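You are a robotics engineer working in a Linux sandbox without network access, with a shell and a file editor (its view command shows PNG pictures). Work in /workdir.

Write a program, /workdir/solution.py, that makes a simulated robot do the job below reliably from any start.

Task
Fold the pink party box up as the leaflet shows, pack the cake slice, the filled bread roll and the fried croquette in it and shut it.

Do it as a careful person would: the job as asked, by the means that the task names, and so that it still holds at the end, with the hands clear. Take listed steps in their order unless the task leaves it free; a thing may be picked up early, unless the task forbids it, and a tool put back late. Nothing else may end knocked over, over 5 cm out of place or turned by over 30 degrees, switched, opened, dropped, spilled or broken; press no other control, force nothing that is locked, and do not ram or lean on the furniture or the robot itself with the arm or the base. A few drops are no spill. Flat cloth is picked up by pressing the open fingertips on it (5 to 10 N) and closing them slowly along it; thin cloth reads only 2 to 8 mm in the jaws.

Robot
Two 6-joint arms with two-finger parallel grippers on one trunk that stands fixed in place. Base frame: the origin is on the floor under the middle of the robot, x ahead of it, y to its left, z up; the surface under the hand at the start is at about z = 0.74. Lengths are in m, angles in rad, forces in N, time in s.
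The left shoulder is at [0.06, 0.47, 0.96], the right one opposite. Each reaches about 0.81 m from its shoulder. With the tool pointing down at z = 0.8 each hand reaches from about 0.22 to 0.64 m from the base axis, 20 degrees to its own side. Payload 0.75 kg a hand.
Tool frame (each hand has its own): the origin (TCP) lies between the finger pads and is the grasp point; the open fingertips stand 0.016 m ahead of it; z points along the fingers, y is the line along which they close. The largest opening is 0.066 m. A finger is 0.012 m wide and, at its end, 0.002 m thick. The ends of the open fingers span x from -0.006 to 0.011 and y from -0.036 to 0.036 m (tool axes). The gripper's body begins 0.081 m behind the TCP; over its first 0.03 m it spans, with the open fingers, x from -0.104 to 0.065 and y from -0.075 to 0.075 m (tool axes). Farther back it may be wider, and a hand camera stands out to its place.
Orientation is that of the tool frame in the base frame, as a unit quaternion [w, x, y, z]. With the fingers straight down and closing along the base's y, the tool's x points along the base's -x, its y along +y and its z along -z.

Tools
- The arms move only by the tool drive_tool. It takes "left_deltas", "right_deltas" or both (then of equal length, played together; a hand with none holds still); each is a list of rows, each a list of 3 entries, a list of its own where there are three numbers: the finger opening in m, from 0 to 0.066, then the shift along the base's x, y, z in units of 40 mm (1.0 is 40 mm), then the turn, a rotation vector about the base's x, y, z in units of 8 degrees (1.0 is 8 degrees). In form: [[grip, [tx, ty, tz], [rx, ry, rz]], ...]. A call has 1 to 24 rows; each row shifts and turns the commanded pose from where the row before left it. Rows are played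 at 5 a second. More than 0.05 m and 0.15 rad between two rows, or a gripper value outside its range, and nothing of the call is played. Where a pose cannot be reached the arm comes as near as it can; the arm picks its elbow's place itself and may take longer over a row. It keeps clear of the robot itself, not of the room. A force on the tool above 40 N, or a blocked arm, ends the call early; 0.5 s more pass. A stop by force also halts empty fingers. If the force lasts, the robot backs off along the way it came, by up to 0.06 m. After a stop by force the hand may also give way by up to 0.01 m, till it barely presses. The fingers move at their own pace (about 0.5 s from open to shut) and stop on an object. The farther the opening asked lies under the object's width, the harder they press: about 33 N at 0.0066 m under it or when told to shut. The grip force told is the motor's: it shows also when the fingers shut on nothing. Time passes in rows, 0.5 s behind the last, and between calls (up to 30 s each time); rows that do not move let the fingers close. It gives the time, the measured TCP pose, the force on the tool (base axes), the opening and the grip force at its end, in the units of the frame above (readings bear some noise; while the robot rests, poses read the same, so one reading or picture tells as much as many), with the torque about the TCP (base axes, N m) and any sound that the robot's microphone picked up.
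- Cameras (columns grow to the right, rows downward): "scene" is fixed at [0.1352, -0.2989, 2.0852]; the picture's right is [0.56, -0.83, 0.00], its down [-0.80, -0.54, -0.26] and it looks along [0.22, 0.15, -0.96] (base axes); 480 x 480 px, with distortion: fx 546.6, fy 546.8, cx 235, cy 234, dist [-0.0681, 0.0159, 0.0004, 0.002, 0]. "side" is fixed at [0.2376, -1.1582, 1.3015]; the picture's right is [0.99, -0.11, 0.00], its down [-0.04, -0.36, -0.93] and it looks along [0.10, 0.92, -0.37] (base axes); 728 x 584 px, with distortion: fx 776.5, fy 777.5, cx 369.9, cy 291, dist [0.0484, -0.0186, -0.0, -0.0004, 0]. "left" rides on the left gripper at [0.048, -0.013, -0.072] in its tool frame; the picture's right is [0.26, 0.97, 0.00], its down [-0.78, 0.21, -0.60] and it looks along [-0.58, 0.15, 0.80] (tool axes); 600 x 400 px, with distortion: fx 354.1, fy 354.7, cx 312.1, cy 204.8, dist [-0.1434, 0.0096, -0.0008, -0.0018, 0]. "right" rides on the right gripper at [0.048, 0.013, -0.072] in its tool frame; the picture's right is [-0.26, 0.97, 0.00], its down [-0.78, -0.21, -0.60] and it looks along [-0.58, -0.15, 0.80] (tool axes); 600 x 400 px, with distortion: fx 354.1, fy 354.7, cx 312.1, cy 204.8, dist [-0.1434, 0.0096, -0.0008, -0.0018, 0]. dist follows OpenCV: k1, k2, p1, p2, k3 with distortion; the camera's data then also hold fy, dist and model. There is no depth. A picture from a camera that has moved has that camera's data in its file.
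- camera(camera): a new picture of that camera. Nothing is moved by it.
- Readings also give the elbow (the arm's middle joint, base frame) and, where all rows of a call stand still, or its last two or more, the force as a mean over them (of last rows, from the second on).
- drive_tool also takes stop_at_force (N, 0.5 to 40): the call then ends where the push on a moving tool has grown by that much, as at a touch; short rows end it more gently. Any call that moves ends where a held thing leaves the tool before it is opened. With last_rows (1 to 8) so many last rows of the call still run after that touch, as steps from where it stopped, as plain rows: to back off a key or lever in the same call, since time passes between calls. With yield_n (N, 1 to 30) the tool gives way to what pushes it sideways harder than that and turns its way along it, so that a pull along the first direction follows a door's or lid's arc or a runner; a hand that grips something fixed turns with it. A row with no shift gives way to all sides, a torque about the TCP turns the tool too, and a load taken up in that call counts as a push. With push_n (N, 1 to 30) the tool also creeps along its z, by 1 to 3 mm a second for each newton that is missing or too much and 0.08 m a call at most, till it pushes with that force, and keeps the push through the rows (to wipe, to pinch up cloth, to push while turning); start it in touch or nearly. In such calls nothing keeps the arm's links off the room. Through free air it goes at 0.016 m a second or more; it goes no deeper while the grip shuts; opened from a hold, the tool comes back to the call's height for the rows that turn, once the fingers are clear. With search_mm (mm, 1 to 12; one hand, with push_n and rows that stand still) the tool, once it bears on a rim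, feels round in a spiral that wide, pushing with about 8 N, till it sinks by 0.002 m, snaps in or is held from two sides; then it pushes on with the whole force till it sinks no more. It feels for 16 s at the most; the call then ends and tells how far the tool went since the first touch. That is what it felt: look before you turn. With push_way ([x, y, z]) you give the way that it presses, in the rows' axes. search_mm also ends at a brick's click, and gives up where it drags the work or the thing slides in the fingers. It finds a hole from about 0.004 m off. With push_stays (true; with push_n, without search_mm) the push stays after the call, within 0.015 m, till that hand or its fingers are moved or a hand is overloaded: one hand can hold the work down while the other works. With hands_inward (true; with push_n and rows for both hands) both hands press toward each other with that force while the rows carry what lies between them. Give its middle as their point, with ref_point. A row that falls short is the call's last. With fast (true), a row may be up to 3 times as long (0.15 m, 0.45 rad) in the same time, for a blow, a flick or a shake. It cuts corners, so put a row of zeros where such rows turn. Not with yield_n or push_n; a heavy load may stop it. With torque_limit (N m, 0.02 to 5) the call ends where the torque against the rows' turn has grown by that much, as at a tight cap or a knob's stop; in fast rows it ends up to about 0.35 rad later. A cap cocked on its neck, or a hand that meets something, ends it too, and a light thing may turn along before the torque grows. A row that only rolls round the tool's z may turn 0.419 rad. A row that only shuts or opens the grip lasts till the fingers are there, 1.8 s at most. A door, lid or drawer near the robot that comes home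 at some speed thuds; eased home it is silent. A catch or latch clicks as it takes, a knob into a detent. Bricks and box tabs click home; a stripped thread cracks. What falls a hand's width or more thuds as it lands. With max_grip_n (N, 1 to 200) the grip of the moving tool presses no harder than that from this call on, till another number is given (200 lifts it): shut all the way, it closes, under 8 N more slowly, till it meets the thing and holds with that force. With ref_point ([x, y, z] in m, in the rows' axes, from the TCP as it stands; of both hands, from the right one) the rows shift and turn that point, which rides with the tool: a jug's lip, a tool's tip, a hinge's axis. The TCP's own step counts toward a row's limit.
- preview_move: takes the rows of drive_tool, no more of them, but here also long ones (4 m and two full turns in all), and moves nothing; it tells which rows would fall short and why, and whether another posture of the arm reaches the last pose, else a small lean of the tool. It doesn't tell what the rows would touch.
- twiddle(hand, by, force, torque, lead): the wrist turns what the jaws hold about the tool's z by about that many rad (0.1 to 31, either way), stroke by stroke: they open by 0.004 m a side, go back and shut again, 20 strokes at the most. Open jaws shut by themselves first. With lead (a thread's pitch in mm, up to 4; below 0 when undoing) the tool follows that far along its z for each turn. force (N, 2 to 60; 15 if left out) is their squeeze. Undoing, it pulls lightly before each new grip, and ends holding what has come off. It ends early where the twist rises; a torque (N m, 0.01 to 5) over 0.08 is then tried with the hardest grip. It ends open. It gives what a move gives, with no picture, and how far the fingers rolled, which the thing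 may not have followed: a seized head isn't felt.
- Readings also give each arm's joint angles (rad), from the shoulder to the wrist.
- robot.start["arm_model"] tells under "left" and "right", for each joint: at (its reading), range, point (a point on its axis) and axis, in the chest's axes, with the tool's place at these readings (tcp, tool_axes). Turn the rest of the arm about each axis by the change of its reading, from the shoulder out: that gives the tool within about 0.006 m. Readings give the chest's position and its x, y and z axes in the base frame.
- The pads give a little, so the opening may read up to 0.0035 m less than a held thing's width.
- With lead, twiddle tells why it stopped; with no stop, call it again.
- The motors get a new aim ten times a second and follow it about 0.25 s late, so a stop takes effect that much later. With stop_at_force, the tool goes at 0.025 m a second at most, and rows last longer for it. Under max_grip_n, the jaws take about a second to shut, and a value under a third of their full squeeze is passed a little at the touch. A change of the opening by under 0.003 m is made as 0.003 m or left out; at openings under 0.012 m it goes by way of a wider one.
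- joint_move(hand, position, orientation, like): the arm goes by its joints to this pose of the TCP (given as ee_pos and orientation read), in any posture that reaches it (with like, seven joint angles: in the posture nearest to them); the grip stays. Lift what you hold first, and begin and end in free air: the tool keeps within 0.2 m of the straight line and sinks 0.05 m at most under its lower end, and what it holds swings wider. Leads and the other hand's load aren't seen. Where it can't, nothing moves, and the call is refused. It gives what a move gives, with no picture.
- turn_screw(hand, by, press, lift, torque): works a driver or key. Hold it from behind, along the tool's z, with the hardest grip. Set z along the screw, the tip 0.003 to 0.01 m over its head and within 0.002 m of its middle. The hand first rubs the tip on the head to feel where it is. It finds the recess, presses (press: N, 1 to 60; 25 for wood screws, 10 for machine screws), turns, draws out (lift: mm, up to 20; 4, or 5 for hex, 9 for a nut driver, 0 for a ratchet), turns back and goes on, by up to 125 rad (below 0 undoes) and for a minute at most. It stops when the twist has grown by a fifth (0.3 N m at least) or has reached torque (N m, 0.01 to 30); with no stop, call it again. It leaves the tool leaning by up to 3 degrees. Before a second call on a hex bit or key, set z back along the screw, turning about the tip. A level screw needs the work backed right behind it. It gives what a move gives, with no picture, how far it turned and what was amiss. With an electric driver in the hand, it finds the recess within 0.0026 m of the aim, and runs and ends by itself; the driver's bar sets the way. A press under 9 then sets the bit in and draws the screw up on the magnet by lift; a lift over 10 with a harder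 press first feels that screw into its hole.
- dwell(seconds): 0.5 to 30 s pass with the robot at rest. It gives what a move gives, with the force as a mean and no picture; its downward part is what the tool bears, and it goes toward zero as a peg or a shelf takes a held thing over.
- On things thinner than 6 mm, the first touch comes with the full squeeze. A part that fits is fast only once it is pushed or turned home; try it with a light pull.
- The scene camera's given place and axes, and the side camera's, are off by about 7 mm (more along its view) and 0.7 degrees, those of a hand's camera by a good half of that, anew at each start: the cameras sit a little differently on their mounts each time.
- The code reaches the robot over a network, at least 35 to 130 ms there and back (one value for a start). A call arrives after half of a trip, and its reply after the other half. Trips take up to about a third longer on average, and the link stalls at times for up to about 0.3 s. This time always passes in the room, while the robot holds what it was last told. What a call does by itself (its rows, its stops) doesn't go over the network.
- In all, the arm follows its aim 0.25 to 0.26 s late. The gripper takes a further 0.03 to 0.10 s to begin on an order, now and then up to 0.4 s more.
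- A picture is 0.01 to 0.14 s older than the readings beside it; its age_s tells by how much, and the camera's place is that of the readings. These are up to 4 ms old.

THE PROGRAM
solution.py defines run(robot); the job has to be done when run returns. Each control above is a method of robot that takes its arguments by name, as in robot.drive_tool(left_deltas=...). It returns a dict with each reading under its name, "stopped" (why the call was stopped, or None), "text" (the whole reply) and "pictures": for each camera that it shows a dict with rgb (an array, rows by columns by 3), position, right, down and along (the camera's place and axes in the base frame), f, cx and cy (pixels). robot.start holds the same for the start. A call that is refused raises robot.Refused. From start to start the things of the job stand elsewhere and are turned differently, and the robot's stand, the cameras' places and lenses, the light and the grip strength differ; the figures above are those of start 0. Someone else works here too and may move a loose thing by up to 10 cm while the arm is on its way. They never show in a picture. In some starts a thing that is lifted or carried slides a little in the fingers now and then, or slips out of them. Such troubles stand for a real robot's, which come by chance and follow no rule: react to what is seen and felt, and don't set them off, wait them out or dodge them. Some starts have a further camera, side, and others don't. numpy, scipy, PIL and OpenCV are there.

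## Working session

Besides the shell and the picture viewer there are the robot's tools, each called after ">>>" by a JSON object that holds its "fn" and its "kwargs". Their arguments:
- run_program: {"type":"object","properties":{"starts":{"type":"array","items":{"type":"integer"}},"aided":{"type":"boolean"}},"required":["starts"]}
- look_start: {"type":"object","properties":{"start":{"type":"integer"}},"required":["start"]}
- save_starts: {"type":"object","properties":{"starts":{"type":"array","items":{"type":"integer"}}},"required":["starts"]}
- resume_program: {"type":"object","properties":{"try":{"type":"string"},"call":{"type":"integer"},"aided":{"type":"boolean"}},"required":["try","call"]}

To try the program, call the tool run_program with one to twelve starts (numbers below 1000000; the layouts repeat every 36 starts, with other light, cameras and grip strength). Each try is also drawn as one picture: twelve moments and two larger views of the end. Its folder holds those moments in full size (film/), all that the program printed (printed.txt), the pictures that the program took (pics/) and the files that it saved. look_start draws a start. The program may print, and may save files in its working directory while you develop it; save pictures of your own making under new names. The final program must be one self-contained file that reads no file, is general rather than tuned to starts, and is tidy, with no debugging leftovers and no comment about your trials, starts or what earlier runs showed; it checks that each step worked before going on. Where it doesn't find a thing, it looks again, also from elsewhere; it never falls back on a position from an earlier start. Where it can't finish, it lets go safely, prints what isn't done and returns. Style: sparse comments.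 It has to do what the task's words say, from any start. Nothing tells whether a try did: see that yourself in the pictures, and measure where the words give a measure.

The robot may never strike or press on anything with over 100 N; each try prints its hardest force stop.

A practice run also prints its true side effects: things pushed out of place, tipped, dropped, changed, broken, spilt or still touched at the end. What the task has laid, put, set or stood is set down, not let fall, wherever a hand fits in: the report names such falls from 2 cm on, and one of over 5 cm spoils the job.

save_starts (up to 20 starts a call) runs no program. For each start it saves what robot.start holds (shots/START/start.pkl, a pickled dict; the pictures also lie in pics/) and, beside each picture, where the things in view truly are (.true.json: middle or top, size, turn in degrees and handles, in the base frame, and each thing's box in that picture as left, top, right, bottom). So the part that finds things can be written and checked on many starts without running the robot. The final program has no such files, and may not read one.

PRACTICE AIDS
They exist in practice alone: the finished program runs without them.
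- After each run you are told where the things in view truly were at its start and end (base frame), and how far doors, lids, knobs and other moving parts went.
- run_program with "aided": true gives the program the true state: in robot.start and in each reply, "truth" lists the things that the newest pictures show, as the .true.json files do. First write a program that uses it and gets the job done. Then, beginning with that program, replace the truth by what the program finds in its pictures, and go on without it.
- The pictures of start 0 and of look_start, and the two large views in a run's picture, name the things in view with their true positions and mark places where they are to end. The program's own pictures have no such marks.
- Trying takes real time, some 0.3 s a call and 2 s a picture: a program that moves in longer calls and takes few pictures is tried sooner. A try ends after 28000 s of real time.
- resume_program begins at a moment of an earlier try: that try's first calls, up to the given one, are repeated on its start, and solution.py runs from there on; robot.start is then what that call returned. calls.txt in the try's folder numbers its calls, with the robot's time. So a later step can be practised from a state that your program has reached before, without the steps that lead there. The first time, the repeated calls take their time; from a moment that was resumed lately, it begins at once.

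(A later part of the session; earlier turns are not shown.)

View /workdir/v/a.png

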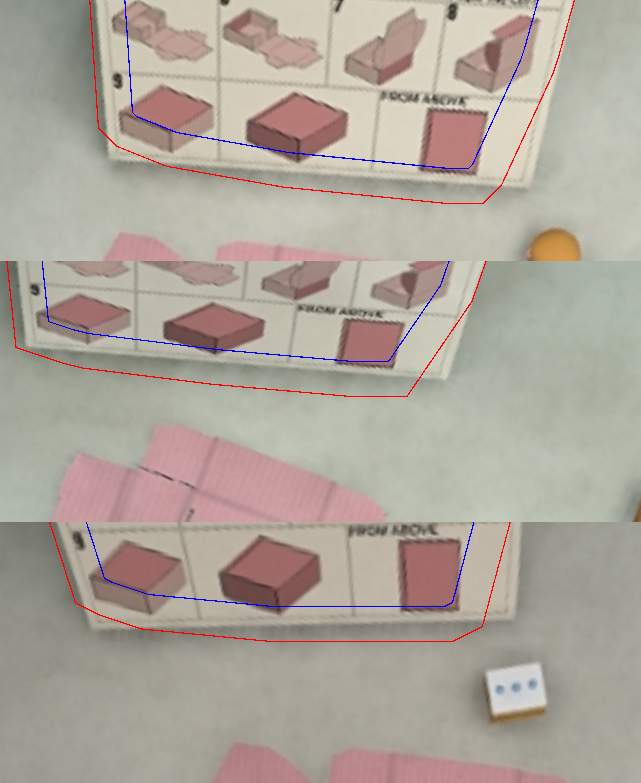

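```bash
cd /workdir && wc dev/*.py && cat dev/core.py dev/model.py
```

```text
   323   2263  18868 dev/base.py
    30     62   1422 dev/c1.py
   250   1550  11382 dev/core.py
    98    501   7427 dev/dbg.py
    22     41    956 dev/e1.py
    14     39    967 dev/e10.py
    12     41    690 dev/e11.py
    14     26    663 dev/e12.py
    29     92   2282 dev/e13.py
    10     37    818 dev/e14.py
    19     35    879 dev/e2.py
    22     45   1106 dev/e3.py
    23     66   1106 dev/e4.py
    20     33    950 dev/e5.py
    17     33    808 dev/e6.py
    13     36    609 dev/e7.py
    15    118   1056 dev/e8.py
    17     74   1000 dev/e9.py
   346   2880  20094 dev/job.py
    25     61   1151 dev/kin.py
    84    525   3839 dev/model.py
   271   2539  15508 dev/ops.py
   121    689   5111 dev/plan.py
   316   2325  17668 dev/see.py
     3     40    255 dev/t.py
    70    271   3760 dev/x0.py
   118    394   6178 dev/x1.py
   131    614   8245 dev/x2.py
  2433  15430 134798 total
import copy
from functools import partial
from itertools import product

import cv2
import numpy as np
from scipy.spatial import ConvexHull
from scipy.spatial.transform import Rotation as Rot

D = np.pi / 180
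X, Y, Z = np.eye(3)
TABLE = 740.0            # all lengths are in mm
TIP = np.array([2.7, 0, 16.3])      # the point between the fingertips, in the tool frame
OPEN = 66.0


class Trouble(Exception):
    """A step went wrong in a way that another try may mend."""


def unit(v):
    v = np.asarray(v, float)
    return v / np.linalg.norm(v)


def rot(axis, deg):
    x, y, z = unit(axis)
    k = np.array([[0, -z, y], [z, 0, -x], [-y, x, 0]])
    return np.eye(3) + np.sin(deg * D) * k + (1 - np.cos(deg * D)) * k @ k


def rotvec(R):
    return Rot.from_matrix(R).as_rotvec()


def turn(v):
    return Rot.from_rotvec(v).as_matrix()


def frame(z, y):
    z = unit(z)
    y = unit(y - z * (y @ z))
    return np.column_stack([np.cross(y, z), y, z])


def sin(deg):
    return np.sin(deg * D)


def cos(deg):
    return np.cos(deg * D)


def wrap(deg):
    return (deg + 180) % 360 - 180


JOINTS = [0, 1, 3, 4, 5, 6]


class Kinematics:
    """Six joints to the point between the fingertips, and back."""

    def __init__(self, model, chest):
        self.at = np.array(model['at'])[JOINTS]
        self.range = np.array(model['range'])[JOINTS]
        self.points = (np.array(model['point'])[JOINTS] + chest) * 1000
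        self.axes = np.array([unit(a) for a in np.array(model['axis'])[JOINTS]])
        u, _, v = np.linalg.svd(np.array(model['tool_axes']).T)
        self.R = u @ v
        self.tip = (np.array(model['tcp']) + chest) * 1000 + self.R @ TIP
        self.shoulder, elbow, wrist = self.points[[1, 2, 4]]
        self.upper, self.fore = np.linalg.norm(elbow - self.shoulder), np.linalg.norm(wrist - elbow)
        self.hand = self.R.T @ (self.tip - wrist)
        self.angles = self.arm_angles(wrist)

    def forward(self, q):
        R, t, A, P = np.eye(3), np.zeros(3), [], []
        for axis, point, Ri in zip(self.axes, self.points, turn(self.axes * (q - self.at)[:, None])):
            A.append(R @ axis)
            P.append(R @ point + t)
            t, R = t + R @ (point - Ri @ point), R @ Ri
        p = R @ self.tip + t
        return p, R @ self.R, np.vstack([np.cross(A, p - np.array(P)).T, np.transpose(A)])

    def reach(self, p, R):
        return np.linalg.norm(p - R @ self.hand - self.shoulder)

    def arm_angles(self, wrist):
        d = wrist - self.shoulder
        a, b, c = self.upper, self.fore, min(np.linalg.norm(d), self.upper + self.fore - 1)
        rise = np.arctan2(d[2], np.hypot(d[0], d[1])) + np.arccos((a * a + c * c - b * b) / (2 * a * c))
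        return np.array([np.arctan2(d[1], d[0]) * self.axes[0, 2], -rise, -np.arccos((a * a + b * b - c * c) / (2 * a * b))])

    def inverse(self, p, R, near=None):
        q = self.at.copy()
        q[:3] += self.arm_angles(p - R @ self.hand) - self.angles
        q[3:] = 0
        _, R0, J = self.forward(q)
        roll, pitch, last = J[3:, 3:].T
        B = frame(roll, pitch)
        a, b, c = Rot.from_matrix(B.T @ R @ R0.T @ B).as_euler('ZYZ')
        options = [np.array([a, b, c]), np.array([a + np.pi, -b, c + np.pi])]
        goal = np.zeros(3) if near is None else near[3:]
        options = [goal + (o * [1, 1, np.sign(roll @ last)] - goal + np.pi) % (2 * np.pi) - np.pi for o in options]
        q[3:] = options[0] if near is None else min(options, key=lambda o: np.abs(o - goal).sum())
        for _ in range(2):
            p1, R1, J = self.forward(q)
            J[:3] /= 1000
            step = J.T @ np.linalg.solve(J @ J.T + 1e-5 * np.eye(6), np.r_[(p - p1) / 1000, rotvec(R @ R1.T)])
            q += np.clip(step, -0.02, 0.02)
        return q


class Arm:
    """Turns wanted fingertip poses and forces into rows, allowing for the joints' sag and friction."""
    FRICTION = np.array([[3, 2, 8.3, 2.5, 2, 5], [0.01, 0.021, 0, 0, 0, 0]]) * 1e-3      # at no reach, and per mm
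    SAG = np.array([0, 63, 0, 0, 40, 0]) * 1e-6
    STIFFNESS = np.array([97, 230, 300, 50, 160, 20]) * 1e3

    def __init__(self, start, name):
        self.name = name
        self.kin = Kinematics(start['arm_model'][name], np.array(start['chest position']))
        self.side = np.sign(self.kin.shoulder[1])
        self.offset, self.limits = np.zeros(6), self.kin.range.T       # offset: true joint angles less the read ones
        self.bias, self.slack, self.friction = np.zeros((3, 6))
        self.read(start)
        self.grip = min(OPEN, self.width)
        self.resync()

    def read(self, reply):
        w, x, y, z = reply[self.name + '_orientation']
        R = Rot.from_quat([x, y, z, w]).as_matrix()
        tip = np.array(reply[self.name + '_ee_pos']) * 1000 + R @ TIP
        self.q = self.kin.inverse(tip, R, np.array(reply[self.name + '_joint angles'])[JOINTS]) + self.offset
        self.tip, self.R, _ = self.kin.forward(self.q)
        self.width = reply[self.name + '_grip_width'] * 1000

    def resync(self, hanging=True):
        """Tell the commanded pose from the measured one: the arm hangs from it, but a stop makes them the same."""
        self.aim_q, self.loaded_q, self.push = self.q.copy(), self.q.copy(), np.zeros(3)
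        self.command = self.kin.forward(self.q - self.offset + hanging * (self.SAG * self.kin.forward(self.q)[2][2] - self.bias))[:2]

    def correct(self, offset):
        change, self.offset = offset - self.offset, offset.copy()
        self.limits = self.kin.range.T + [np.maximum(offset, 0), np.minimum(offset, 0)]
        self.q, self.aim_q, self.loaded_q = self.q + change, self.aim_q + change, self.loaded_q + change
        self.tip, self.R, _ = self.kin.forward(self.q)

    def learn(self):
        """At rest in free air: what friction doesn't explain of the error trims later moves."""
        if np.linalg.norm(self.tip - self.aim()[0]) > 20:
            self.resync()
        error = self.q - self.aim_q
        change = 0.5 * (error - np.clip(error, self.friction * (self.slack - 1), self.friction * (self.slack + 1)))
        self.bias, self.aim_q, self.loaded_q = self.bias + change, self.aim_q + change, self.loaded_q + change

    def aim(self):
        return self.kin.forward(self.aim_q)[:2]

    def above(self, p, R, height):
        """The point over p at that height or more, drawn in as far as the arm's reach asks."""
        p = np.r_[p[:2], max(p[2], TABLE + height)]
        return p + unit((self.kin.shoulder - p) * [1, 1, 0]) * max(self.kin.reach(p, R) - 594, 0) * 1.1

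    def upright(self, p, R, rest, near):
        """The joints at the rest pose, with the hand stood up from this pose without a spin."""
        q, tilt = self.kin.inverse(p, R, near), np.cross(R[:, 2], -Z)
        for t in (0.25, 0.5, 0.75, 1):
            q = self.kin.inverse(p + (rest - p) * t, turn(tilt / np.sinc(np.arccos(min(-R[2, 2], 1)) / np.pi) * t) @ R, q)
        return np.clip(q, self.limits[0] + 0.3, self.limits[1] - 0.3)

    def row(self, p, R, grip, push):
        q = np.clip(self.kin.inverse(p, R, self.aim_q), self.limits[0] + 0.03, self.limits[1] - 0.03)
        J = self.kin.forward(q)[2]
        loaded = q + push @ J[:3] / self.STIFFNESS
        self.slack = np.clip(self.slack + (loaded - self.loaded_q) / 0.002, -1, 1)
        self.aim_q, self.loaded_q, self.grip, self.push = q, loaded, grip, push
        self.friction = [1, abs(J[2, 1])] @ self.FRICTION
        p1, R1, _ = self.kin.forward(loaded + self.SAG * J[2] - self.bias - self.offset + self.friction * self.slack)
        p0, R0 = self.command
        shift, spin = p1 - p0 - (R1 - R0) @ TIP, rotvec(R1 @ R0.T)
        k = max(1, np.linalg.norm(shift) / 49.5, np.linalg.norm(spin) / 0.149)
        R1 = turn(spin / k) @ R0
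        self.command = p0 + shift / k + (R1 - R0) @ TIP, R1
        return [float(np.clip(grip, 0, OPEN)) / 1000, list(shift / k / 40), list(spin / k / (8 * D))]


def at(p=None, R=None, grip=None, push=(0, 0, 0), step=None):
    """A waypoint; what is None stays as it was. step is the longest shift of a row on the way there."""
    return p, R, grip, np.array(push, float), step


class Motion:
    def __init__(self, robot, start):
        self.robot, self.clicks = robot, 0
        self.arms = self.left, self.right = Arm(start, 'left'), Arm(start, 'right')

    def go(self, ways, step=30, hold=0, free=False, **options):
        """Play waypoints, {arm: [...]}, in step, then rest for hold rows. After a free move the rest error trims later moves."""
        now = {a: (*a.aim(), a.grip, a.push) for a in ways}
        rows = {a: [] for a in ways}
        for i in range(max(map(len, ways.values()))):
            goal, n = dict(now), 1
            for a, way in ways.items():
                if i < len(way):
                    p, R, _, push = now[a]
                    *goal[a], longest = [old if new is None else new for new, old in zip(way[i], (*now[a], step))]
                    n = max(n, np.linalg.norm(goal[a][0] - p) / longest, np.linalg.norm(rotvec(goal[a][1] @ R.T)) / (7.5 * D),
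                            np.linalg.norm(goal[a][3] - push) / 5)
            n = int(np.ceil(n - 1e-3))
            for a in ways:
                (p, R, grip, push), (p1, R1, grip1, push1) = now[a], goal[a]
                spin = rotvec(R1 @ R.T)
                rows[a] += [a.row(p + (p1 - p) * t, turn(spin * t) @ R, grip + (grip1 - grip) * t, push + (push1 - push) * t)
                            for t in np.arange(1, n + 1) / n]
            now = goal
        for a in ways:
            rows[a] += [[rows[a][-1][0], [0, 0, 0], [0, 0, 0]]] * hold
        for part in np.array_split(np.arange(len(rows[a])), -(-len(rows[a]) // 24)):
            self.drive({a: rows[a][part[0]:part[-1] + 1] for a in ways}, **options)
        for a in ways if free else ():
            a.learn()

    def drive(self, rows, **options):
        try:
            reply = self.robot.drive_tool(**{a.name + '_deltas': rows[a] for a in rows}, **options)
            for a in self.arms:
                a.read(reply)
        except self.robot.Refused as refusal:
            reply = {'stopped': None, 'text': f'out of reach: {refusal}'}
        self.clicks += reply['text'].count('click')
        if reply['stopped'] or 'out of reach' in reply['text']:
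            for a in self.arms if reply['stopped'] else rows:
                a.resync(not reply['stopped'])
            raise Trouble(reply['stopped'] or 'a pose is out of reach')

    def travel(self, goals, height):
        """Free move, {arm: (p, R, grip)}: up to that height, by way of the arm's upright rest pose, and down to p."""
        ways, spins = {}, {}
        for a, (p, R, grip) in goals.items():
            rest = np.array([370, 225 * a.side, TABLE + max(height, 120)])
            p0, R0 = a.aim()
            spins[a] = a.upright(p0, R0, rest, a.aim_q), a.upright(p, R, rest, None)
            ways[a] = ([at(a.above(p0, R0, height), step=25), at(rest, a.kin.forward(spins[a][0])[1])],
                       [at(a.above(p, R, height), R, grip), at(p, step=25)])
        n = 1 + int(max(abs(q1 - q0).max() for q0, q1 in spins.values()) / 1.5)
        for a, (q0, q1) in spins.items():
            ways[a] = ways[a][0] + [at(R=a.kin.forward(q)[1]) for q in np.linspace(q0, q1, n + 1)[1:]] + ways[a][1]
        self.go(ways, step=40, free=True)
def mirrored(half):
    return half + [(-x, y) for x, y in half[::-1]]


def blank_panels():
    """name: (parent, a point of the crease, the way away from it, outline), in the flat blank's axes."""
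    panels = {
        'base': (None, None, None, mirrored([(81.5, -66.6), (81.5, 66.7)])),
        'front': ('base', (0, -66.6), (0, -1), mirrored([(80.5, -124.5), (80.5, -66.6)])),
        'top': ('front', (0, -124.5), (0, -1), mirrored([(79.5, -131.5), (79.5, -124.5)])),
        'inner': ('top', (0, -131.5), (0, -1), mirrored([(28, -188), (29, -190.5), (63, -190.5), (64, -188), (78, -188), (79, -131.5)])),
        'back': ('base', (0, 66.7), (0, 1), mirrored([(80.5, 66.7), (80.5, 124.6)])),
        'lid': ('back', (0, 124.6), (0, 1), mirrored([(77.2, 124.6), (77.2, 247.1)])),
        'flap': ('lid', (0, 247.1), (0, 1), mirrored([(72, 247.1), (59, 296.7)]))}
    for s in (-1, 1):
        def side(points, e=1):
            return [(s * x, e * y) for x, y in points]
        panels['side', s] = ('base', (s * 81.5, 0), (s, 0), side([(81.5, -63.2), (139.7, -63.2), (139.7, 63.2), (81.5, 63.2)]))
        panels['wing', s] = ('lid', (s * 77.2, 0), (s, 0),
                             side([(77.2, 128), (96, 138), (111, 151), (122, 166), (127, 183), (127, 219), (77.2, 240)]))
        for e in (-1, 1):
            panels['ear', s, e] = (('side', s), (0, e * 63.2), (0, e),
                                   side([(83.5, 63.2), (139.7, 63.2), (139.7, 104), (129, 122.2), (83.5, 122.2)], e))
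    return panels


PANELS = blank_panels()
LEAVES = [name for name in PANELS if name == 'flap' or name[0] in ('side', 'ear', 'wing')]
MIDDLE = np.array([0, 54, 0])


def panel_frames(angles):
    """Each panel's turn and shift from the flat blank, at these fold angles."""
    frames = {}
    for name, (parent, point, out, _) in PANELS.items():
        if parent is None:
            frames[name] = np.eye(3), np.zeros(3)
            continue
        R0, t0 = frames[parent]
        R, c = rot((out[1], -out[0], 0), angles.get(name, 0)), np.r_[point, 1.5]
        frames[name] = R0 @ R, t0 + R0 @ (c - R @ c)
    return frames


class Pose:
    """Where the blank lies; called with a point in the blank's axes, it gives that point in the base frame."""

    def __init__(self, x, y, yaw):
        self.c, self.yaw, self.R = np.array([x, y, TABLE]), yaw, rot(Z, yaw)
        self.x, self.y = self.R[:, 0], self.R[:, 1]

    def __call__(self, x, y, z=0):
        return self.c + self.R @ np.array([x, y, z], float)

    def carried(self, other, p):
        """Where a point that goes with the blank in this pose lies in the other."""
        return other(*(self.R.T @ (p - self.c)))

    def near(self, other, shift, turned):
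        return np.linalg.norm(other.c - self.c) < shift and abs(wrap(other.yaw - self.yaw)) < turned

    def towards(self, other, share):
        return centred(self(*MIDDLE) * (1 - share) + other(*MIDDLE) * share, self.yaw + wrap(other.yaw - self.yaw) * share)


def centred(middle, yaw):
    return Pose(*(middle - rot(Z, yaw) @ MIDDLE)[:2], yaw)


def panel_points(box, angles, names):
    clouds = [np.zeros((0, 3))]
    for name, (R, t) in panel_frames(angles).items():
        if name in names:
            outline = np.array(PANELS[name][3])
            edge = np.vstack([np.linspace(a, b, int(np.linalg.norm(b - a) / 8) + 2) for a, b in zip(outline, np.roll(outline, 1, 0))])
            points = np.vstack([edge, (edge[::2] + outline.mean(0)) / 2])
            clouds.append((np.c_[points, np.full(len(points), 1.5)] @ R.T + t) @ box.R.T + box.c)
    return np.vstack(clouds)


def on_panel(box, name, angles, x, y, z=0):
    """A point of the flat blank, on the outside of the card unless z is given, at these fold angles."""
    R, t = panel_frames(angles)[name]
    return box(*(R @ (x, y, z) + t))
```

```bash
cd /workdir && cat dev/see.py dev/plan.py
```

```text
CREASES = list(PANELS)[1:]


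def outline_samples(spacing=6):
    """Points along every panel's outline: its number, the point, and the way out of the panel there."""
    rows = []
    for number, (_, _, _, outline) in enumerate(PANELS.values()):
        corners = np.array(outline, float)
        sense = np.sign(cv2.contourArea(corners.astype(np.float32), True))
        for a, b in zip(corners, np.roll(corners, -1, 0)):
            n, (dx, dy) = int(np.linalg.norm(b - a) / spacing), unit(b - a)
            rows += [(number, *(a + (b - a) * (i + 0.5) / n), 0, dy * sense, -dx * sense, 0) for i in range(n)]
    rows = np.array(rows)
    return rows[:, 0].astype(int), rows[:, 1:4], rows[:, 4:]


PANEL_OF, EDGE_POINTS, EDGE_OUT = outline_samples()


def sample(image, pixels):
    pixels = pixels.astype(np.float32)
    return cv2.remap(image, pixels[..., 0], pixels[..., 1], cv2.INTER_LINEAR, borderMode=cv2.BORDER_REPLICATE)


class Picture:
    def __init__(self, data, arm=None):
        self.name, self.arm = arm.name if arm else 'scene', arm
        self.rgb = cv2.GaussianBlur(data['rgb'].astype(np.float32), (0, 0), 0.7) + 4
        self.size = np.array(self.rgb.shape[1::-1])
        self.balance(np.ones(3))
        self.K = np.array([[data['f'], 0, data['cx']], [0, data.get('fy', data['f']), data['cy']], [0, 0, 1]])
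        self.dist = np.array(data.get('dist', np.zeros(5)), float)
        self.mount = np.array(data['position']) * 1000, frame(np.array(data['along']), np.array(data['down']))
        if arm:
            self.q = arm.q - arm.offset
            p, R, _ = arm.kin.forward(self.q)
            self.mount = R.T @ (self.mount[0] - p), R.T @ self.mount[1]

    def balance(self, white):
        r, g, b = (self.rgb / white.astype(np.float32)).transpose(2, 0, 1)
        self.light = (r + g + b) / 3
        self.yellow = ((r + g) / 2 - b) / self.light
        self.pink = (r + 1.7 * b - 2.7 * g) / self.light - 0.6 * np.maximum(self.yellow - 0.15, 0)
        self.light /= np.percentile(self.light, 85)

    def table_colour(self):
        _, pixels, seen = self.plan(0, (420, 50), (110, 500), 5)
        bright = seen & (sample(self.light, pixels) > 0.6) & (sample(self.yellow, pixels) < 0.45)
        pink = sample(self.pink, pixels)[bright]
        return np.median(sample(self.rgb, pixels)[bright][pink <= np.percentile(pink, 25)], 0)

    def place(self, error, offset=None):
        """Put the camera where it truly is, given the errors of its mount and of the arm's joints."""
        p, R = self.arm.kin.forward(self.q + offset)[:2] if self.arm else (np.zeros(3), np.eye(3))
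        self.p, self.R = p + R @ (self.mount[0] + error[:3]), R @ turn(error[3:]) @ self.mount[1]

    def project(self, points):
        local = (points - self.p) @ self.R
        xy = local[..., :2] / np.maximum(local[..., 2:], 1)
        xy /= np.maximum(1, np.linalg.norm(xy, axis=-1, keepdims=True) / 1.5)
        x, y = xy[..., 0], xy[..., 1]
        k1, k2, p1, p2, k3 = self.dist
        r = x * x + y * y
        radial = 1 + r * (k1 + r * (k2 + r * k3))
        return np.stack([x * radial + 2 * p1 * x * y + p2 * (r + 2 * x * x),
                         y * radial + p1 * (r + 2 * y * y) + 2 * p2 * x * y], -1) * self.K[[0, 1], [0, 1]] + self.K[:2, 2]

    def shows(self, pixels):
        return ((pixels > 4) & (pixels < self.size - 5)).all(-1)

    def plan(self, height, centre, half, step):
        """A level grid of points, with the pixels that show them and whether these lie in the picture."""
        axes = [c + np.arange(-h, h + 1e-3, step) for c, h in zip(centre, half)]
        grid = np.stack(np.meshgrid(*axes, [TABLE + height], indexing='ij'), -1)[:, :, 0]
        pixels = self.project(grid)
        return grid, pixels, self.shows(pixels)

    def edges(self, pixels, normals, reach):
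        """How far out along each normal the card ends against the table, and whether it does so clearly."""
        steps = np.arange(-reach - 5, reach + 6)
        line = pixels[:, None] + normals[:, None] * steps[:, None]
        pink, light = sample(self.pink, line), sample(self.light, line)

        def part(values, *offsets):
            return np.mean([values[:, 5 + k:len(steps) - 5 + k] for k in offsets], 0)

        drop = part(pink, -3, -2, -1) - part(pink, 1, 2, 3)
        good = (drop > 0.17) & (part(pink, -3, -2) > 0.15) & (np.minimum(part(light, 3, 4), part(light, 5)) > 0.45)
        good &= self.shows(line[:, 5:-5])
        best = np.argmax(good * drop * (1 - 0.5 * np.abs(steps[5:-5]) / reach), 1)
        slope = np.maximum(-np.diff(np.take_along_axis(pink, best[:, None] + np.arange(2, 9), 1)), 0) ** 2 + 1e-9
        return steps[5 + best] + slope @ np.arange(-2.5, 3) / slope.sum(1), good[np.arange(len(best)), best]


class Estimate:
    """The blank's pose and fold angles with the errors of the cameras and joints, in one Kalman filter."""
    BOX, FOLDS = np.arange(3), np.arange(3, 18)
    CAMERA = {'scene': np.arange(18, 24), 'left': np.arange(24, 30), 'right': np.arange(30, 36)}
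    OFFSET = {'left': np.arange(36, 42), 'right': np.arange(42, 48)}
    DELTA = np.r_[np.full(18, 0.1), np.tile([0.1] * 3 + [1e-4] * 3, 3), np.full(12, 1e-4)]

    def __init__(self):
        self.x = np.zeros(48)
        self.P = np.diag(np.r_[500, 500, 90, [0.3] * 15, 7, 7, 12, [0.7 * D] * 3, ([3.5, 3.5, 6] + [0.4 * D] * 3) * 2,
                               np.array([1.5, 1, 1, 3.5, 2, 3] * 2) * D] ** 2)

    @property
    def box(self):
        return Pose(*self.x[self.BOX])

    @property
    def angles(self):
        return dict(zip(CREASES, self.x[self.FOLDS]))

    def put(self, index, values, spread):
        self.x[index] = values
        self.P[index], self.P[:, index] = 0, 0
        self.loosen(index, spread)

    def loosen(self, index, spread):
        self.P[index, index] += np.square(spread)

    def fold(self, angles, spread=8):
        self.put(self.FOLDS[[CREASES.index(name) for name in angles]], list(angles.values()), spread)

    def place(self, picture, x=None):
        x = self.x if x is None else x
        picture.place(x[self.CAMERA[picture.name]], x[self.OFFSET[picture.name]] if picture.arm else None)
        return picture

    def frames(self, x):
        box = Pose(*x[self.BOX])
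        R, t = map(np.array, zip(*panel_frames(dict(zip(CREASES, x[self.FOLDS]))).values()))
        return box.R @ R, t @ box.R.T + box.c

    def silhouette(self, picture, x):
        """The mask of the card's faces, and the outline samples on its rim: number, point, normal and pixels per mm."""
        R, t = self.frames(x)
        inside = np.einsum('ni,ni->n', R[:, :, 2], self.place(picture, x).p - t) > 1.5
        local, R, t = EDGE_POINTS + Z * 3 * inside[PANEL_OF, None], R[PANEL_OF], t[PANEL_OF]
        points = np.einsum('nij,nj->ni', R, local) + t
        pixels = picture.project(points)
        mask = np.zeros(picture.size[::-1], np.uint8)
        for number in range(len(PANELS)):
            cv2.fillPoly(mask, [np.round(pixels[PANEL_OF == number] * 8).astype(np.int32)], 1, shift=3)
        out, along = (picture.project(points + np.einsum('nij,nj->ni', R, way)) - pixels for way in (EDGE_OUT, np.cross(Z, EDGE_OUT)))
        normals = along[:, ::-1] * [1, -1] / (np.linalg.norm(along, axis=1, keepdims=True) + 1e-9)
        normals *= np.sign(np.sum(normals * out, 1, keepdims=True))
        scale = picture.K[0, 0] / np.linalg.norm(points - picture.p, axis=1)
        steps = np.c_[-2 - scale, -4 - scale, 2 + 2 * scale, 3 + 4 * scale, 4 + 7 * scale]
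        cover = sample(mask, pixels[:, None] + normals[:, None] * steps[..., None])
        rim = np.nonzero(picture.shows(pixels) & (cover == [1, 1, 0, 0, 0]).all(1))[0]
        return mask, rim, local[rim], normals[rim], scale[rim]

    def fit(self, picture):
        """Fit the card's rim to the picture, if it fits. Gives how many rim samples agree and how many don't."""
        x, prior, reach = self.x, np.linalg.inv(self.P), None
        active = np.r_[self.BOX, self.FOLDS, self.CAMERA[picture.name], self.OFFSET.get(picture.name, self.BOX[:0])]
        while reach is None or reach > 2:
            _, rim, local, normals, scale = self.silhouette(picture, x)
            if len(rim) < 8:
                return 0, 0

            def pixels(x):
                R, t = self.frames(x)
                return self.place(picture, x).project(np.einsum('nij,nj->ni', R[PANEL_OF[rim]], local) + t[PANEL_OF[rim]])

            now, J = pixels(x), np.zeros((len(rim), len(x)))
            for i in active:
                J[:, i] = np.sum((pixels(x + np.eye(len(x))[i] * self.DELTA[i]) - now) * normals, 1) / self.DELTA[i]
            reach = reach * 0.6 if reach else min(4 + 2.5 * np.percentile(np.sum(J @ self.P * J, 1), 85) ** 0.5, 70)
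            miss, found = picture.edges(now, normals, max(int(reach), 3))
            noise, rest = 0.4 + 0.5 * scale, miss
            for k in (3, 2, 1.5, 1, 1):
                weights = found / (3 * noise + reach / 3) ** 2 / (1 + (rest / (noise + reach / 4) / k) ** 2) ** 2
                P = np.linalg.inv(prior + J.T * weights @ J)
                new = self.x + P @ (J.T * weights) @ (miss + J @ (x - self.x))
                rest = miss - J @ (new - x)
            x = new
        across = pixels(x)[:, None] + normals[:, None] * np.outer(3 + 2 * noise, (-1, 1))[..., None]
        pink, light = sample(picture.pink, across).T, sample(picture.light, across).T
        agree = found & (np.abs(rest) < 2.5 * noise)
        differ = ~agree & ((pink[0] < 0.12) & (light[0] > 0.62) | (pink[1] > 0.2) & (light[1] > 0.4))
        self.debug = pixels(x), agree, differ, (x - self.x) @ prior @ (x - self.x)  #DEV
        agree, differ, surprise = agree.sum(), differ.sum(), (x - self.x) @ prior @ (x - self.x)
        if agree < 12 + 1.5 * differ or surprise > 60:
            return 0, differ + agree * (surprise > 60)
        self.x, self.P = x, (P + P.T) / 2
        return agree, differ

    def measure(self, pictures, name):
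        """Swing a panel to where its free edges lie on edges in the pictures, also against other card."""
        (_, point, out, _), number = PANELS[name], list(PANELS).index(name)
        free = (PANEL_OF == number) & ((EDGE_POINTS[:, :2] - point) @ out > 12) & ((np.abs(EDGE_POINTS[:, 0]) > 90) | (name == 'flap'))
        angles, box = np.arange(-60, 131, 3), self.box
        frames = [panel_frames({**self.angles, name: a})[name] for a in angles]
        points, ahead = (np.array([(EDGE_POINTS[free] + Z * 1.5 + way) @ R.T + t for R, t in frames]) @ box.R.T + box.c
                         for way in (0, np.cross(Z, EDGE_OUT[free])))
        score = 0.05 * (np.abs(angles - self.angles[name]) < 20)
        for picture in map(self.place, pictures):
            pixels = picture.project(points)
            along = picture.project(ahead) - pixels
            reach = 1 + 2 * picture.K[0, 0] / np.linalg.norm(points - picture.p, axis=2, keepdims=True)
            across = along[..., ::-1] * [1, -1] / (np.linalg.norm(along, axis=2, keepdims=True) + 1e-9) * reach
            light = np.array([sample(picture.light, pixels + across * k) for k in np.linspace(-1, 1, 7)])
            contrast = np.minimum(np.ptp(np.log(light), axis=0) / 0.18, 1) * (light.min(0) > 0.3) * picture.shows(pixels)
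            score += contrast.mean(1) / len(pictures)
        best = angles[score > score.max() - 0.03].mean()
        self.scores[name] = round(best), round(score.max(), 2), round(score[np.abs(angles - best) > 20].max(), 2)  #DEV
        if score.max() > max(0.55, 0.12 + score[np.abs(angles - best) > 20].max()):
            self.fold({name: best}, 3)

    scores = {}  #DEV

    def search(self, picture, yaws):
        """The pose at which the card's shape best covers what is pink, found in a plan view at 4 mm a pixel."""
        grid, pixels, seen = self.place(picture).plan(3, (450, 100), (600, 800), 4)
        votes = np.where(sample(picture.pink, pixels) > 0.17, 1.0, -1.0 * (sample(picture.light, pixels) > 0.6)) * seen
        i, j, found = 135, 200, []
        for yaw in yaws:
            shape = sample(self.silhouette(picture, np.r_[grid[i, j, :2], yaw, self.x[3:]])[0], pixels[i - 80:i + 81, j - 80:j + 81])
            score = cv2.matchTemplate(votes.astype(np.float32), shape.astype(np.float32), cv2.TM_CCORR) / shape.sum()
            found.append((score.max(), *grid[80:-80, 80:-80].reshape(-1, 3)[score.argmax(), :2], yaw))
        return max(found)


def blobs(mask, joined=None):
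    count, labels = cv2.connectedComponents((mask if joined is None else joined).astype(np.uint8))
    return [mask & (labels == i) for i in range(1, count)]


def grown(mask, radius):
    return cv2.distanceTransform((~mask).astype(np.uint8), cv2.DIST_L2, 5) <= radius


def square(size):
    return np.ones((int(size), int(size)), np.uint8)


class Table:
    """The table's near and right edges and the leaflet that stands on it, from a scene picture."""

    def __init__(self, picture, blank):
        grid, pixels, seen = picture.plan(0, (550, 0), (400, 700), 4)
        x, y = grid[:, 0, 0], grid[0, :, 1]
        pink, light, yellow = (sample(channel, pixels) for channel in (picture.pink, picture.light, picture.yellow))
        top = seen & (light > 0.55) & (np.abs(yellow) < 0.15)
        self.near = x[(top[:, (y > -300) & (y < 400)].mean(1) < 0.25) & (x < 400)].max(initial=x[0])
        self.right = y[(top[(x > self.near + 20) & (x < 650)].mean(0) < 0.2) & (y < -250)].max(initial=y[0])
        prints = seen & (pink > 0.15) & ~grown(sample(blank, pixels) > 0, 5) & (grid[..., 0] > self.near + 200) & (grid[..., 1] > self.right + 40)
        prints = cv2.erode(prints.astype(np.uint8), square(3)) > 0
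        if prints.sum() < 100:
            raise Trouble('the leaflet is not in view')
        self.leaflet = ConvexHull(grid[max(blobs(prints, grown(prints, 11)), key=np.sum)][:, :2]).equations

    def room(self, points):
        """How far these points stay from the leaflet, which leans back and reaches beyond its drawings."""
        back = np.maximum(-self.leaflet[:, 0], 0) * 0.5 * (points[:, 2:] - TABLE)
        return (points[:, :2] @ self.leaflet[:, :2].T + self.leaflet[:, 2] + back).max(1).min() - 35


class Food:
    SIZES = {'cake slice': (54, 42, 28, 1), 'bread roll': (51, 51, 28, 25), 'croquette': (58, 24, 21, 9)}  # with the corner radius

    def __init__(self, kind, centre, axis):
        self.kind, self.centre, self.axis = kind, np.r_[centre[:2], TABLE], axis
        self.length, self.width, self.height, corner = self.SIZES[kind]
        half = np.array([self.length, self.width]) / 2
        flat = np.stack(np.meshgrid(*np.linspace(-half, half, 9).T), -1).reshape(-1, 2)
        core = np.clip(flat, corner - half, half - corner)
        flat = core + (flat - core) / np.maximum(np.linalg.norm(flat - core, axis=1, keepdims=True) / corner, 1)
        self.points = self.centre + flat @ [axis, np.cross(Z, axis)] + Z * (self.height - min(corner, 6))

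    def gap(self, points):
        return np.linalg.norm(self.points[:, None, :2] - points[:, :2], axis=2).min(initial=999)


def patch_shape(points, smear=np.zeros(3)):
    """A patch's middle, long axis, length and width, less the smear of its height in a slanted view."""
    values, vectors = np.linalg.eigh((np.cov(points.T) - np.outer(smear, smear) / 16)[:2, :2])
    return points.mean(0), np.r_[vectors[:, 1], 0], *(4 * np.sqrt(np.maximum(values[::-1], 1)))


def find_cake(picture, table, *window):
    """By the row of three blue dots on its icing."""
    grid, pixels, seen = picture.plan(30, *window)
    step, turns = window[-1], np.array([rot(Z, a) for a in range(0, 180, 6)])
    blue = np.where(sample(picture.light, pixels) > 0.5, -sample(picture.yellow, pixels), -1).astype(np.float32)
    seen &= (grid[..., 0] > table.near) & (grid[..., 1] > table.right)
    spots = np.argwhere(seen & (blue > 0.04) & (cv2.morphologyEx(blue, cv2.MORPH_TOPHAT, square(16 / step)) > 0.02))[:30000]
    if not len(spots):
        return []
    pattern = np.array([(x, y, 0) for y in (0, -12, 12) for x in (-15, 0, 15)]) @ turns.transpose(0, 2, 1)
    values = sample(blue, (spots[:, None] + pattern[..., :2].reshape(-1, 2) / step)[..., ::-1]).reshape(-1, len(turns), 9)
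    score = (values[..., :3].min(2) - np.maximum(values[..., 3:].max(2), 0)) * (values.min(2) > -0.3)
    spot, way = np.unravel_index(score.argmax(), score.shape)
    if score.max() < 0.025:
        return []
    near = (np.abs((grid - grid[tuple(spots[spot])]) @ turns[way])[..., :2] < (24, 11)).all(2)
    dots = near & (blue > values[spot, way, :3].min() - score.max() / 2)
    return [Food('cake slice', *patch_shape(grid[dots])[:2])]


def find_foods(picture, table, centre=(480, -30), half=(300, 600), step=2):
    """The foods in view; the roll and the croquette show as a round and a long orange patch."""
    cake = find_cake(picture, table, centre, half, step)
    grid, pixels, seen = picture.plan(14, centre, half, step)
    seen &= (grid[..., 0] > table.near) & (grid[..., 1] > table.right)
    mask = seen & (sample(picture.yellow, pixels) > 0.45) & (sample(picture.light, pixels) > 0.25)
    foods = list(cake)
    for patch in blobs(cv2.morphologyEx(mask.astype(np.uint8), cv2.MORPH_OPEN, square(10 / step)) > 0):
        ray = grid[patch].mean(0) - picture.p
        middle, axis, length, width = patch_shape(grid[patch], 24 * ray / ray[2])
        if 42 < length < 75 and width > 17 and all(f.gap(middle[None]) > 10 for f in cake):
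            foods.append(Food('bread roll', middle, X) if width > 38 else Food('croquette', middle, axis))
    return foods
PLATFORM = 184.0, 833.0      # front edge and top of the robot's own base plate


def lean(toward, deg):
    return rot(np.cross(Z, toward), deg)


def down(bulk):
    """Fingers down, with the hand's bulky side (tool -x) facing that way."""
    return frame(-Z, np.cross(Z, bulk))


def heading(deg):
    return np.array([cos(deg), sin(deg), 0])


def home(arm, p):
    d = arm.kin.shoulder - p
    return np.arctan2(d[1], d[0]) / D


def pad(R, side, grip=OPEN):
    """From the tip of the finger on that side to the point between the tips."""
    return -np.sign(side @ R[:, 1]) * R[:, 1] * grip / 2


def hand_blocks(grip):
    """The hand as blocks (x, y and z ranges) about the point between the tips: body first, then fingers."""
    blocks = [(-22, 22, -75, 75, -113, -88), (22, 65, -18, 18, -110, -80), (-104, -55, -22, 22, -145, -108),
              (-55, 30, -30, 30, -150, -113), (-28, 28, -28, 28, -240, -150)]
    for w, y0, y1, z0, z1 in ((12, 1, 11, -25, -12), (17, 3, 17, -38, -25), (22, 4, 24, -52, -38), (26, 5, 31, -88, -52)):
        blocks += [(-w, w, grip / 2 + y0, grip / 2 + y1, z0, z1), (-w, w, -grip / 2 - y1, -grip / 2 - y0, z0, z1)]
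    blocks = np.array(blocks, float).reshape(-1, 3, 2)
    return blocks.mean(2), np.diff(blocks)[..., 0] / 2


GRID = np.array([(x, y, z) for x in (-1, 0, 1) for y in (-1, -0.5, 0, 0.5, 1) for z in (-1, 0, 1)])


class Hand:
    def __init__(self, p, R, grip):
        self.p, self.R = p, R
        self.centres, self.halves = hand_blocks(grip)
        self.points = (self.centres[:, None] + self.halves[:, None] * GRID).reshape(-1, 3) @ R.T + p
        self.body = self.points[:5 * len(GRID)]

    def gap(self, points, blocks=slice(None)):
        local = (points - self.p) @ self.R
        local = local[np.linalg.norm(local + 100 * Z, axis=1) < 200]
        d = np.abs(local[:, None] - self.centres[blocks]) - self.halves[blocks]
        return np.min(np.linalg.norm(np.maximum(d, 0), axis=2) + np.minimum(d.max(2), 0), initial=99)


class Option:
    """One way for an arm to do a step, with the smallest margin (mm) that it leaves."""
    reach, margin, graze, line, linked, shared, hands = 592, 99, 4, 0, True, None, None

    def __init__(self, arm, poses, cost=0.0, **data):
        self.arm, self.poses, self.cost = arm, poses, cost
        self.__dict__.update(data)
        self.p, self.R, self.grip = poses[0]

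    def margins(self, table, things, worked):
        kin, q = self.arm.kin, None
        self.why = 'given'  #DEV
        yield self.margin
        self.why = 'reach'  #DEV
        yield self.reach - max(kin.reach(p, R) for p, R, _ in self.poses)
        for i, pose in enumerate(self.poses):
            hand = Hand(*pose)
            self.hands.append(hand)
            self.why = 'platform'  #DEV
            yield np.maximum(hand.points[:, 0] - PLATFORM[0], hand.points[:, 2] - PLATFORM[1]).min() - 10
            self.why = 'table'  #DEV
            yield min(hand.body[:, 2].min() - TABLE - 5, table.room(hand.points))
            self.why = 'things'  #DEV
            yield min(hand.gap(things[min(i, len(things) - 1)]) + self.graze, hand.gap(worked, slice(5)))
        for p, R, _ in self.poses:
            q = kin.inverse(p, R, q if self.linked else None)
            self.why = 'j' + str(np.argmin((q - self.arm.limits) * [[1], [-1]]))  #DEV
            yield min(np.min((q - self.arm.limits) * [[1], [-1]]) / D * 1.5, q[4] / D - 10)

    def rate(self, table, things, worked=np.zeros((0, 3)), least=-10):
        """things: what the hand must miss, pose by pose. worked: what its fingers alone may touch."""
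        if self.hands is None:
            self.hands = []
            why = 'given'  #DEV
            for margin in self.margins(table, things, worked):
                if margin < self.margin: why = self.why  #DEV
                self.margin = min(self.margin, margin)
                if margin <= least:
                    self.margin = -np.inf
                    break
            self.why = why  #DEV
        return self

    @property
    def merit(self):
        return worth(self.margin) - self.cost


def worth(margin):
    return min(margin, 18) - max(10 - margin, 0)


def ranked(options):
    return sorted((o for o in options if o.margin > -np.inf), key=lambda o: -o.merit)


def choose(workers, holders, match, rate, least=-10):
    """The best matching pair of options that keeps the hands apart, after its smallest margin."""
    best, choice, holders, most = -np.inf, (-np.inf, None, None), sorted(holders, key=lambda o: o.cost), worth(99)
    for w in ranked(workers):
        for h in holders:
            if w.merit + 2 * most - h.cost <= best:
                break
            if w.arm is not h.arm and match(w, h) and w.merit + rate(h).merit + most > best:
                apart = min(min(a.gap(h.hands[0].points), h.hands[0].gap(a.points)) for a in w.hands[:w.shared]) - 8
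                if w.merit + h.merit + worth(apart) > best and apart > least:
                    best, choice = w.merit + h.merit + worth(apart), (min(w.margin, h.margin, apart), w, h)
    return choice
```

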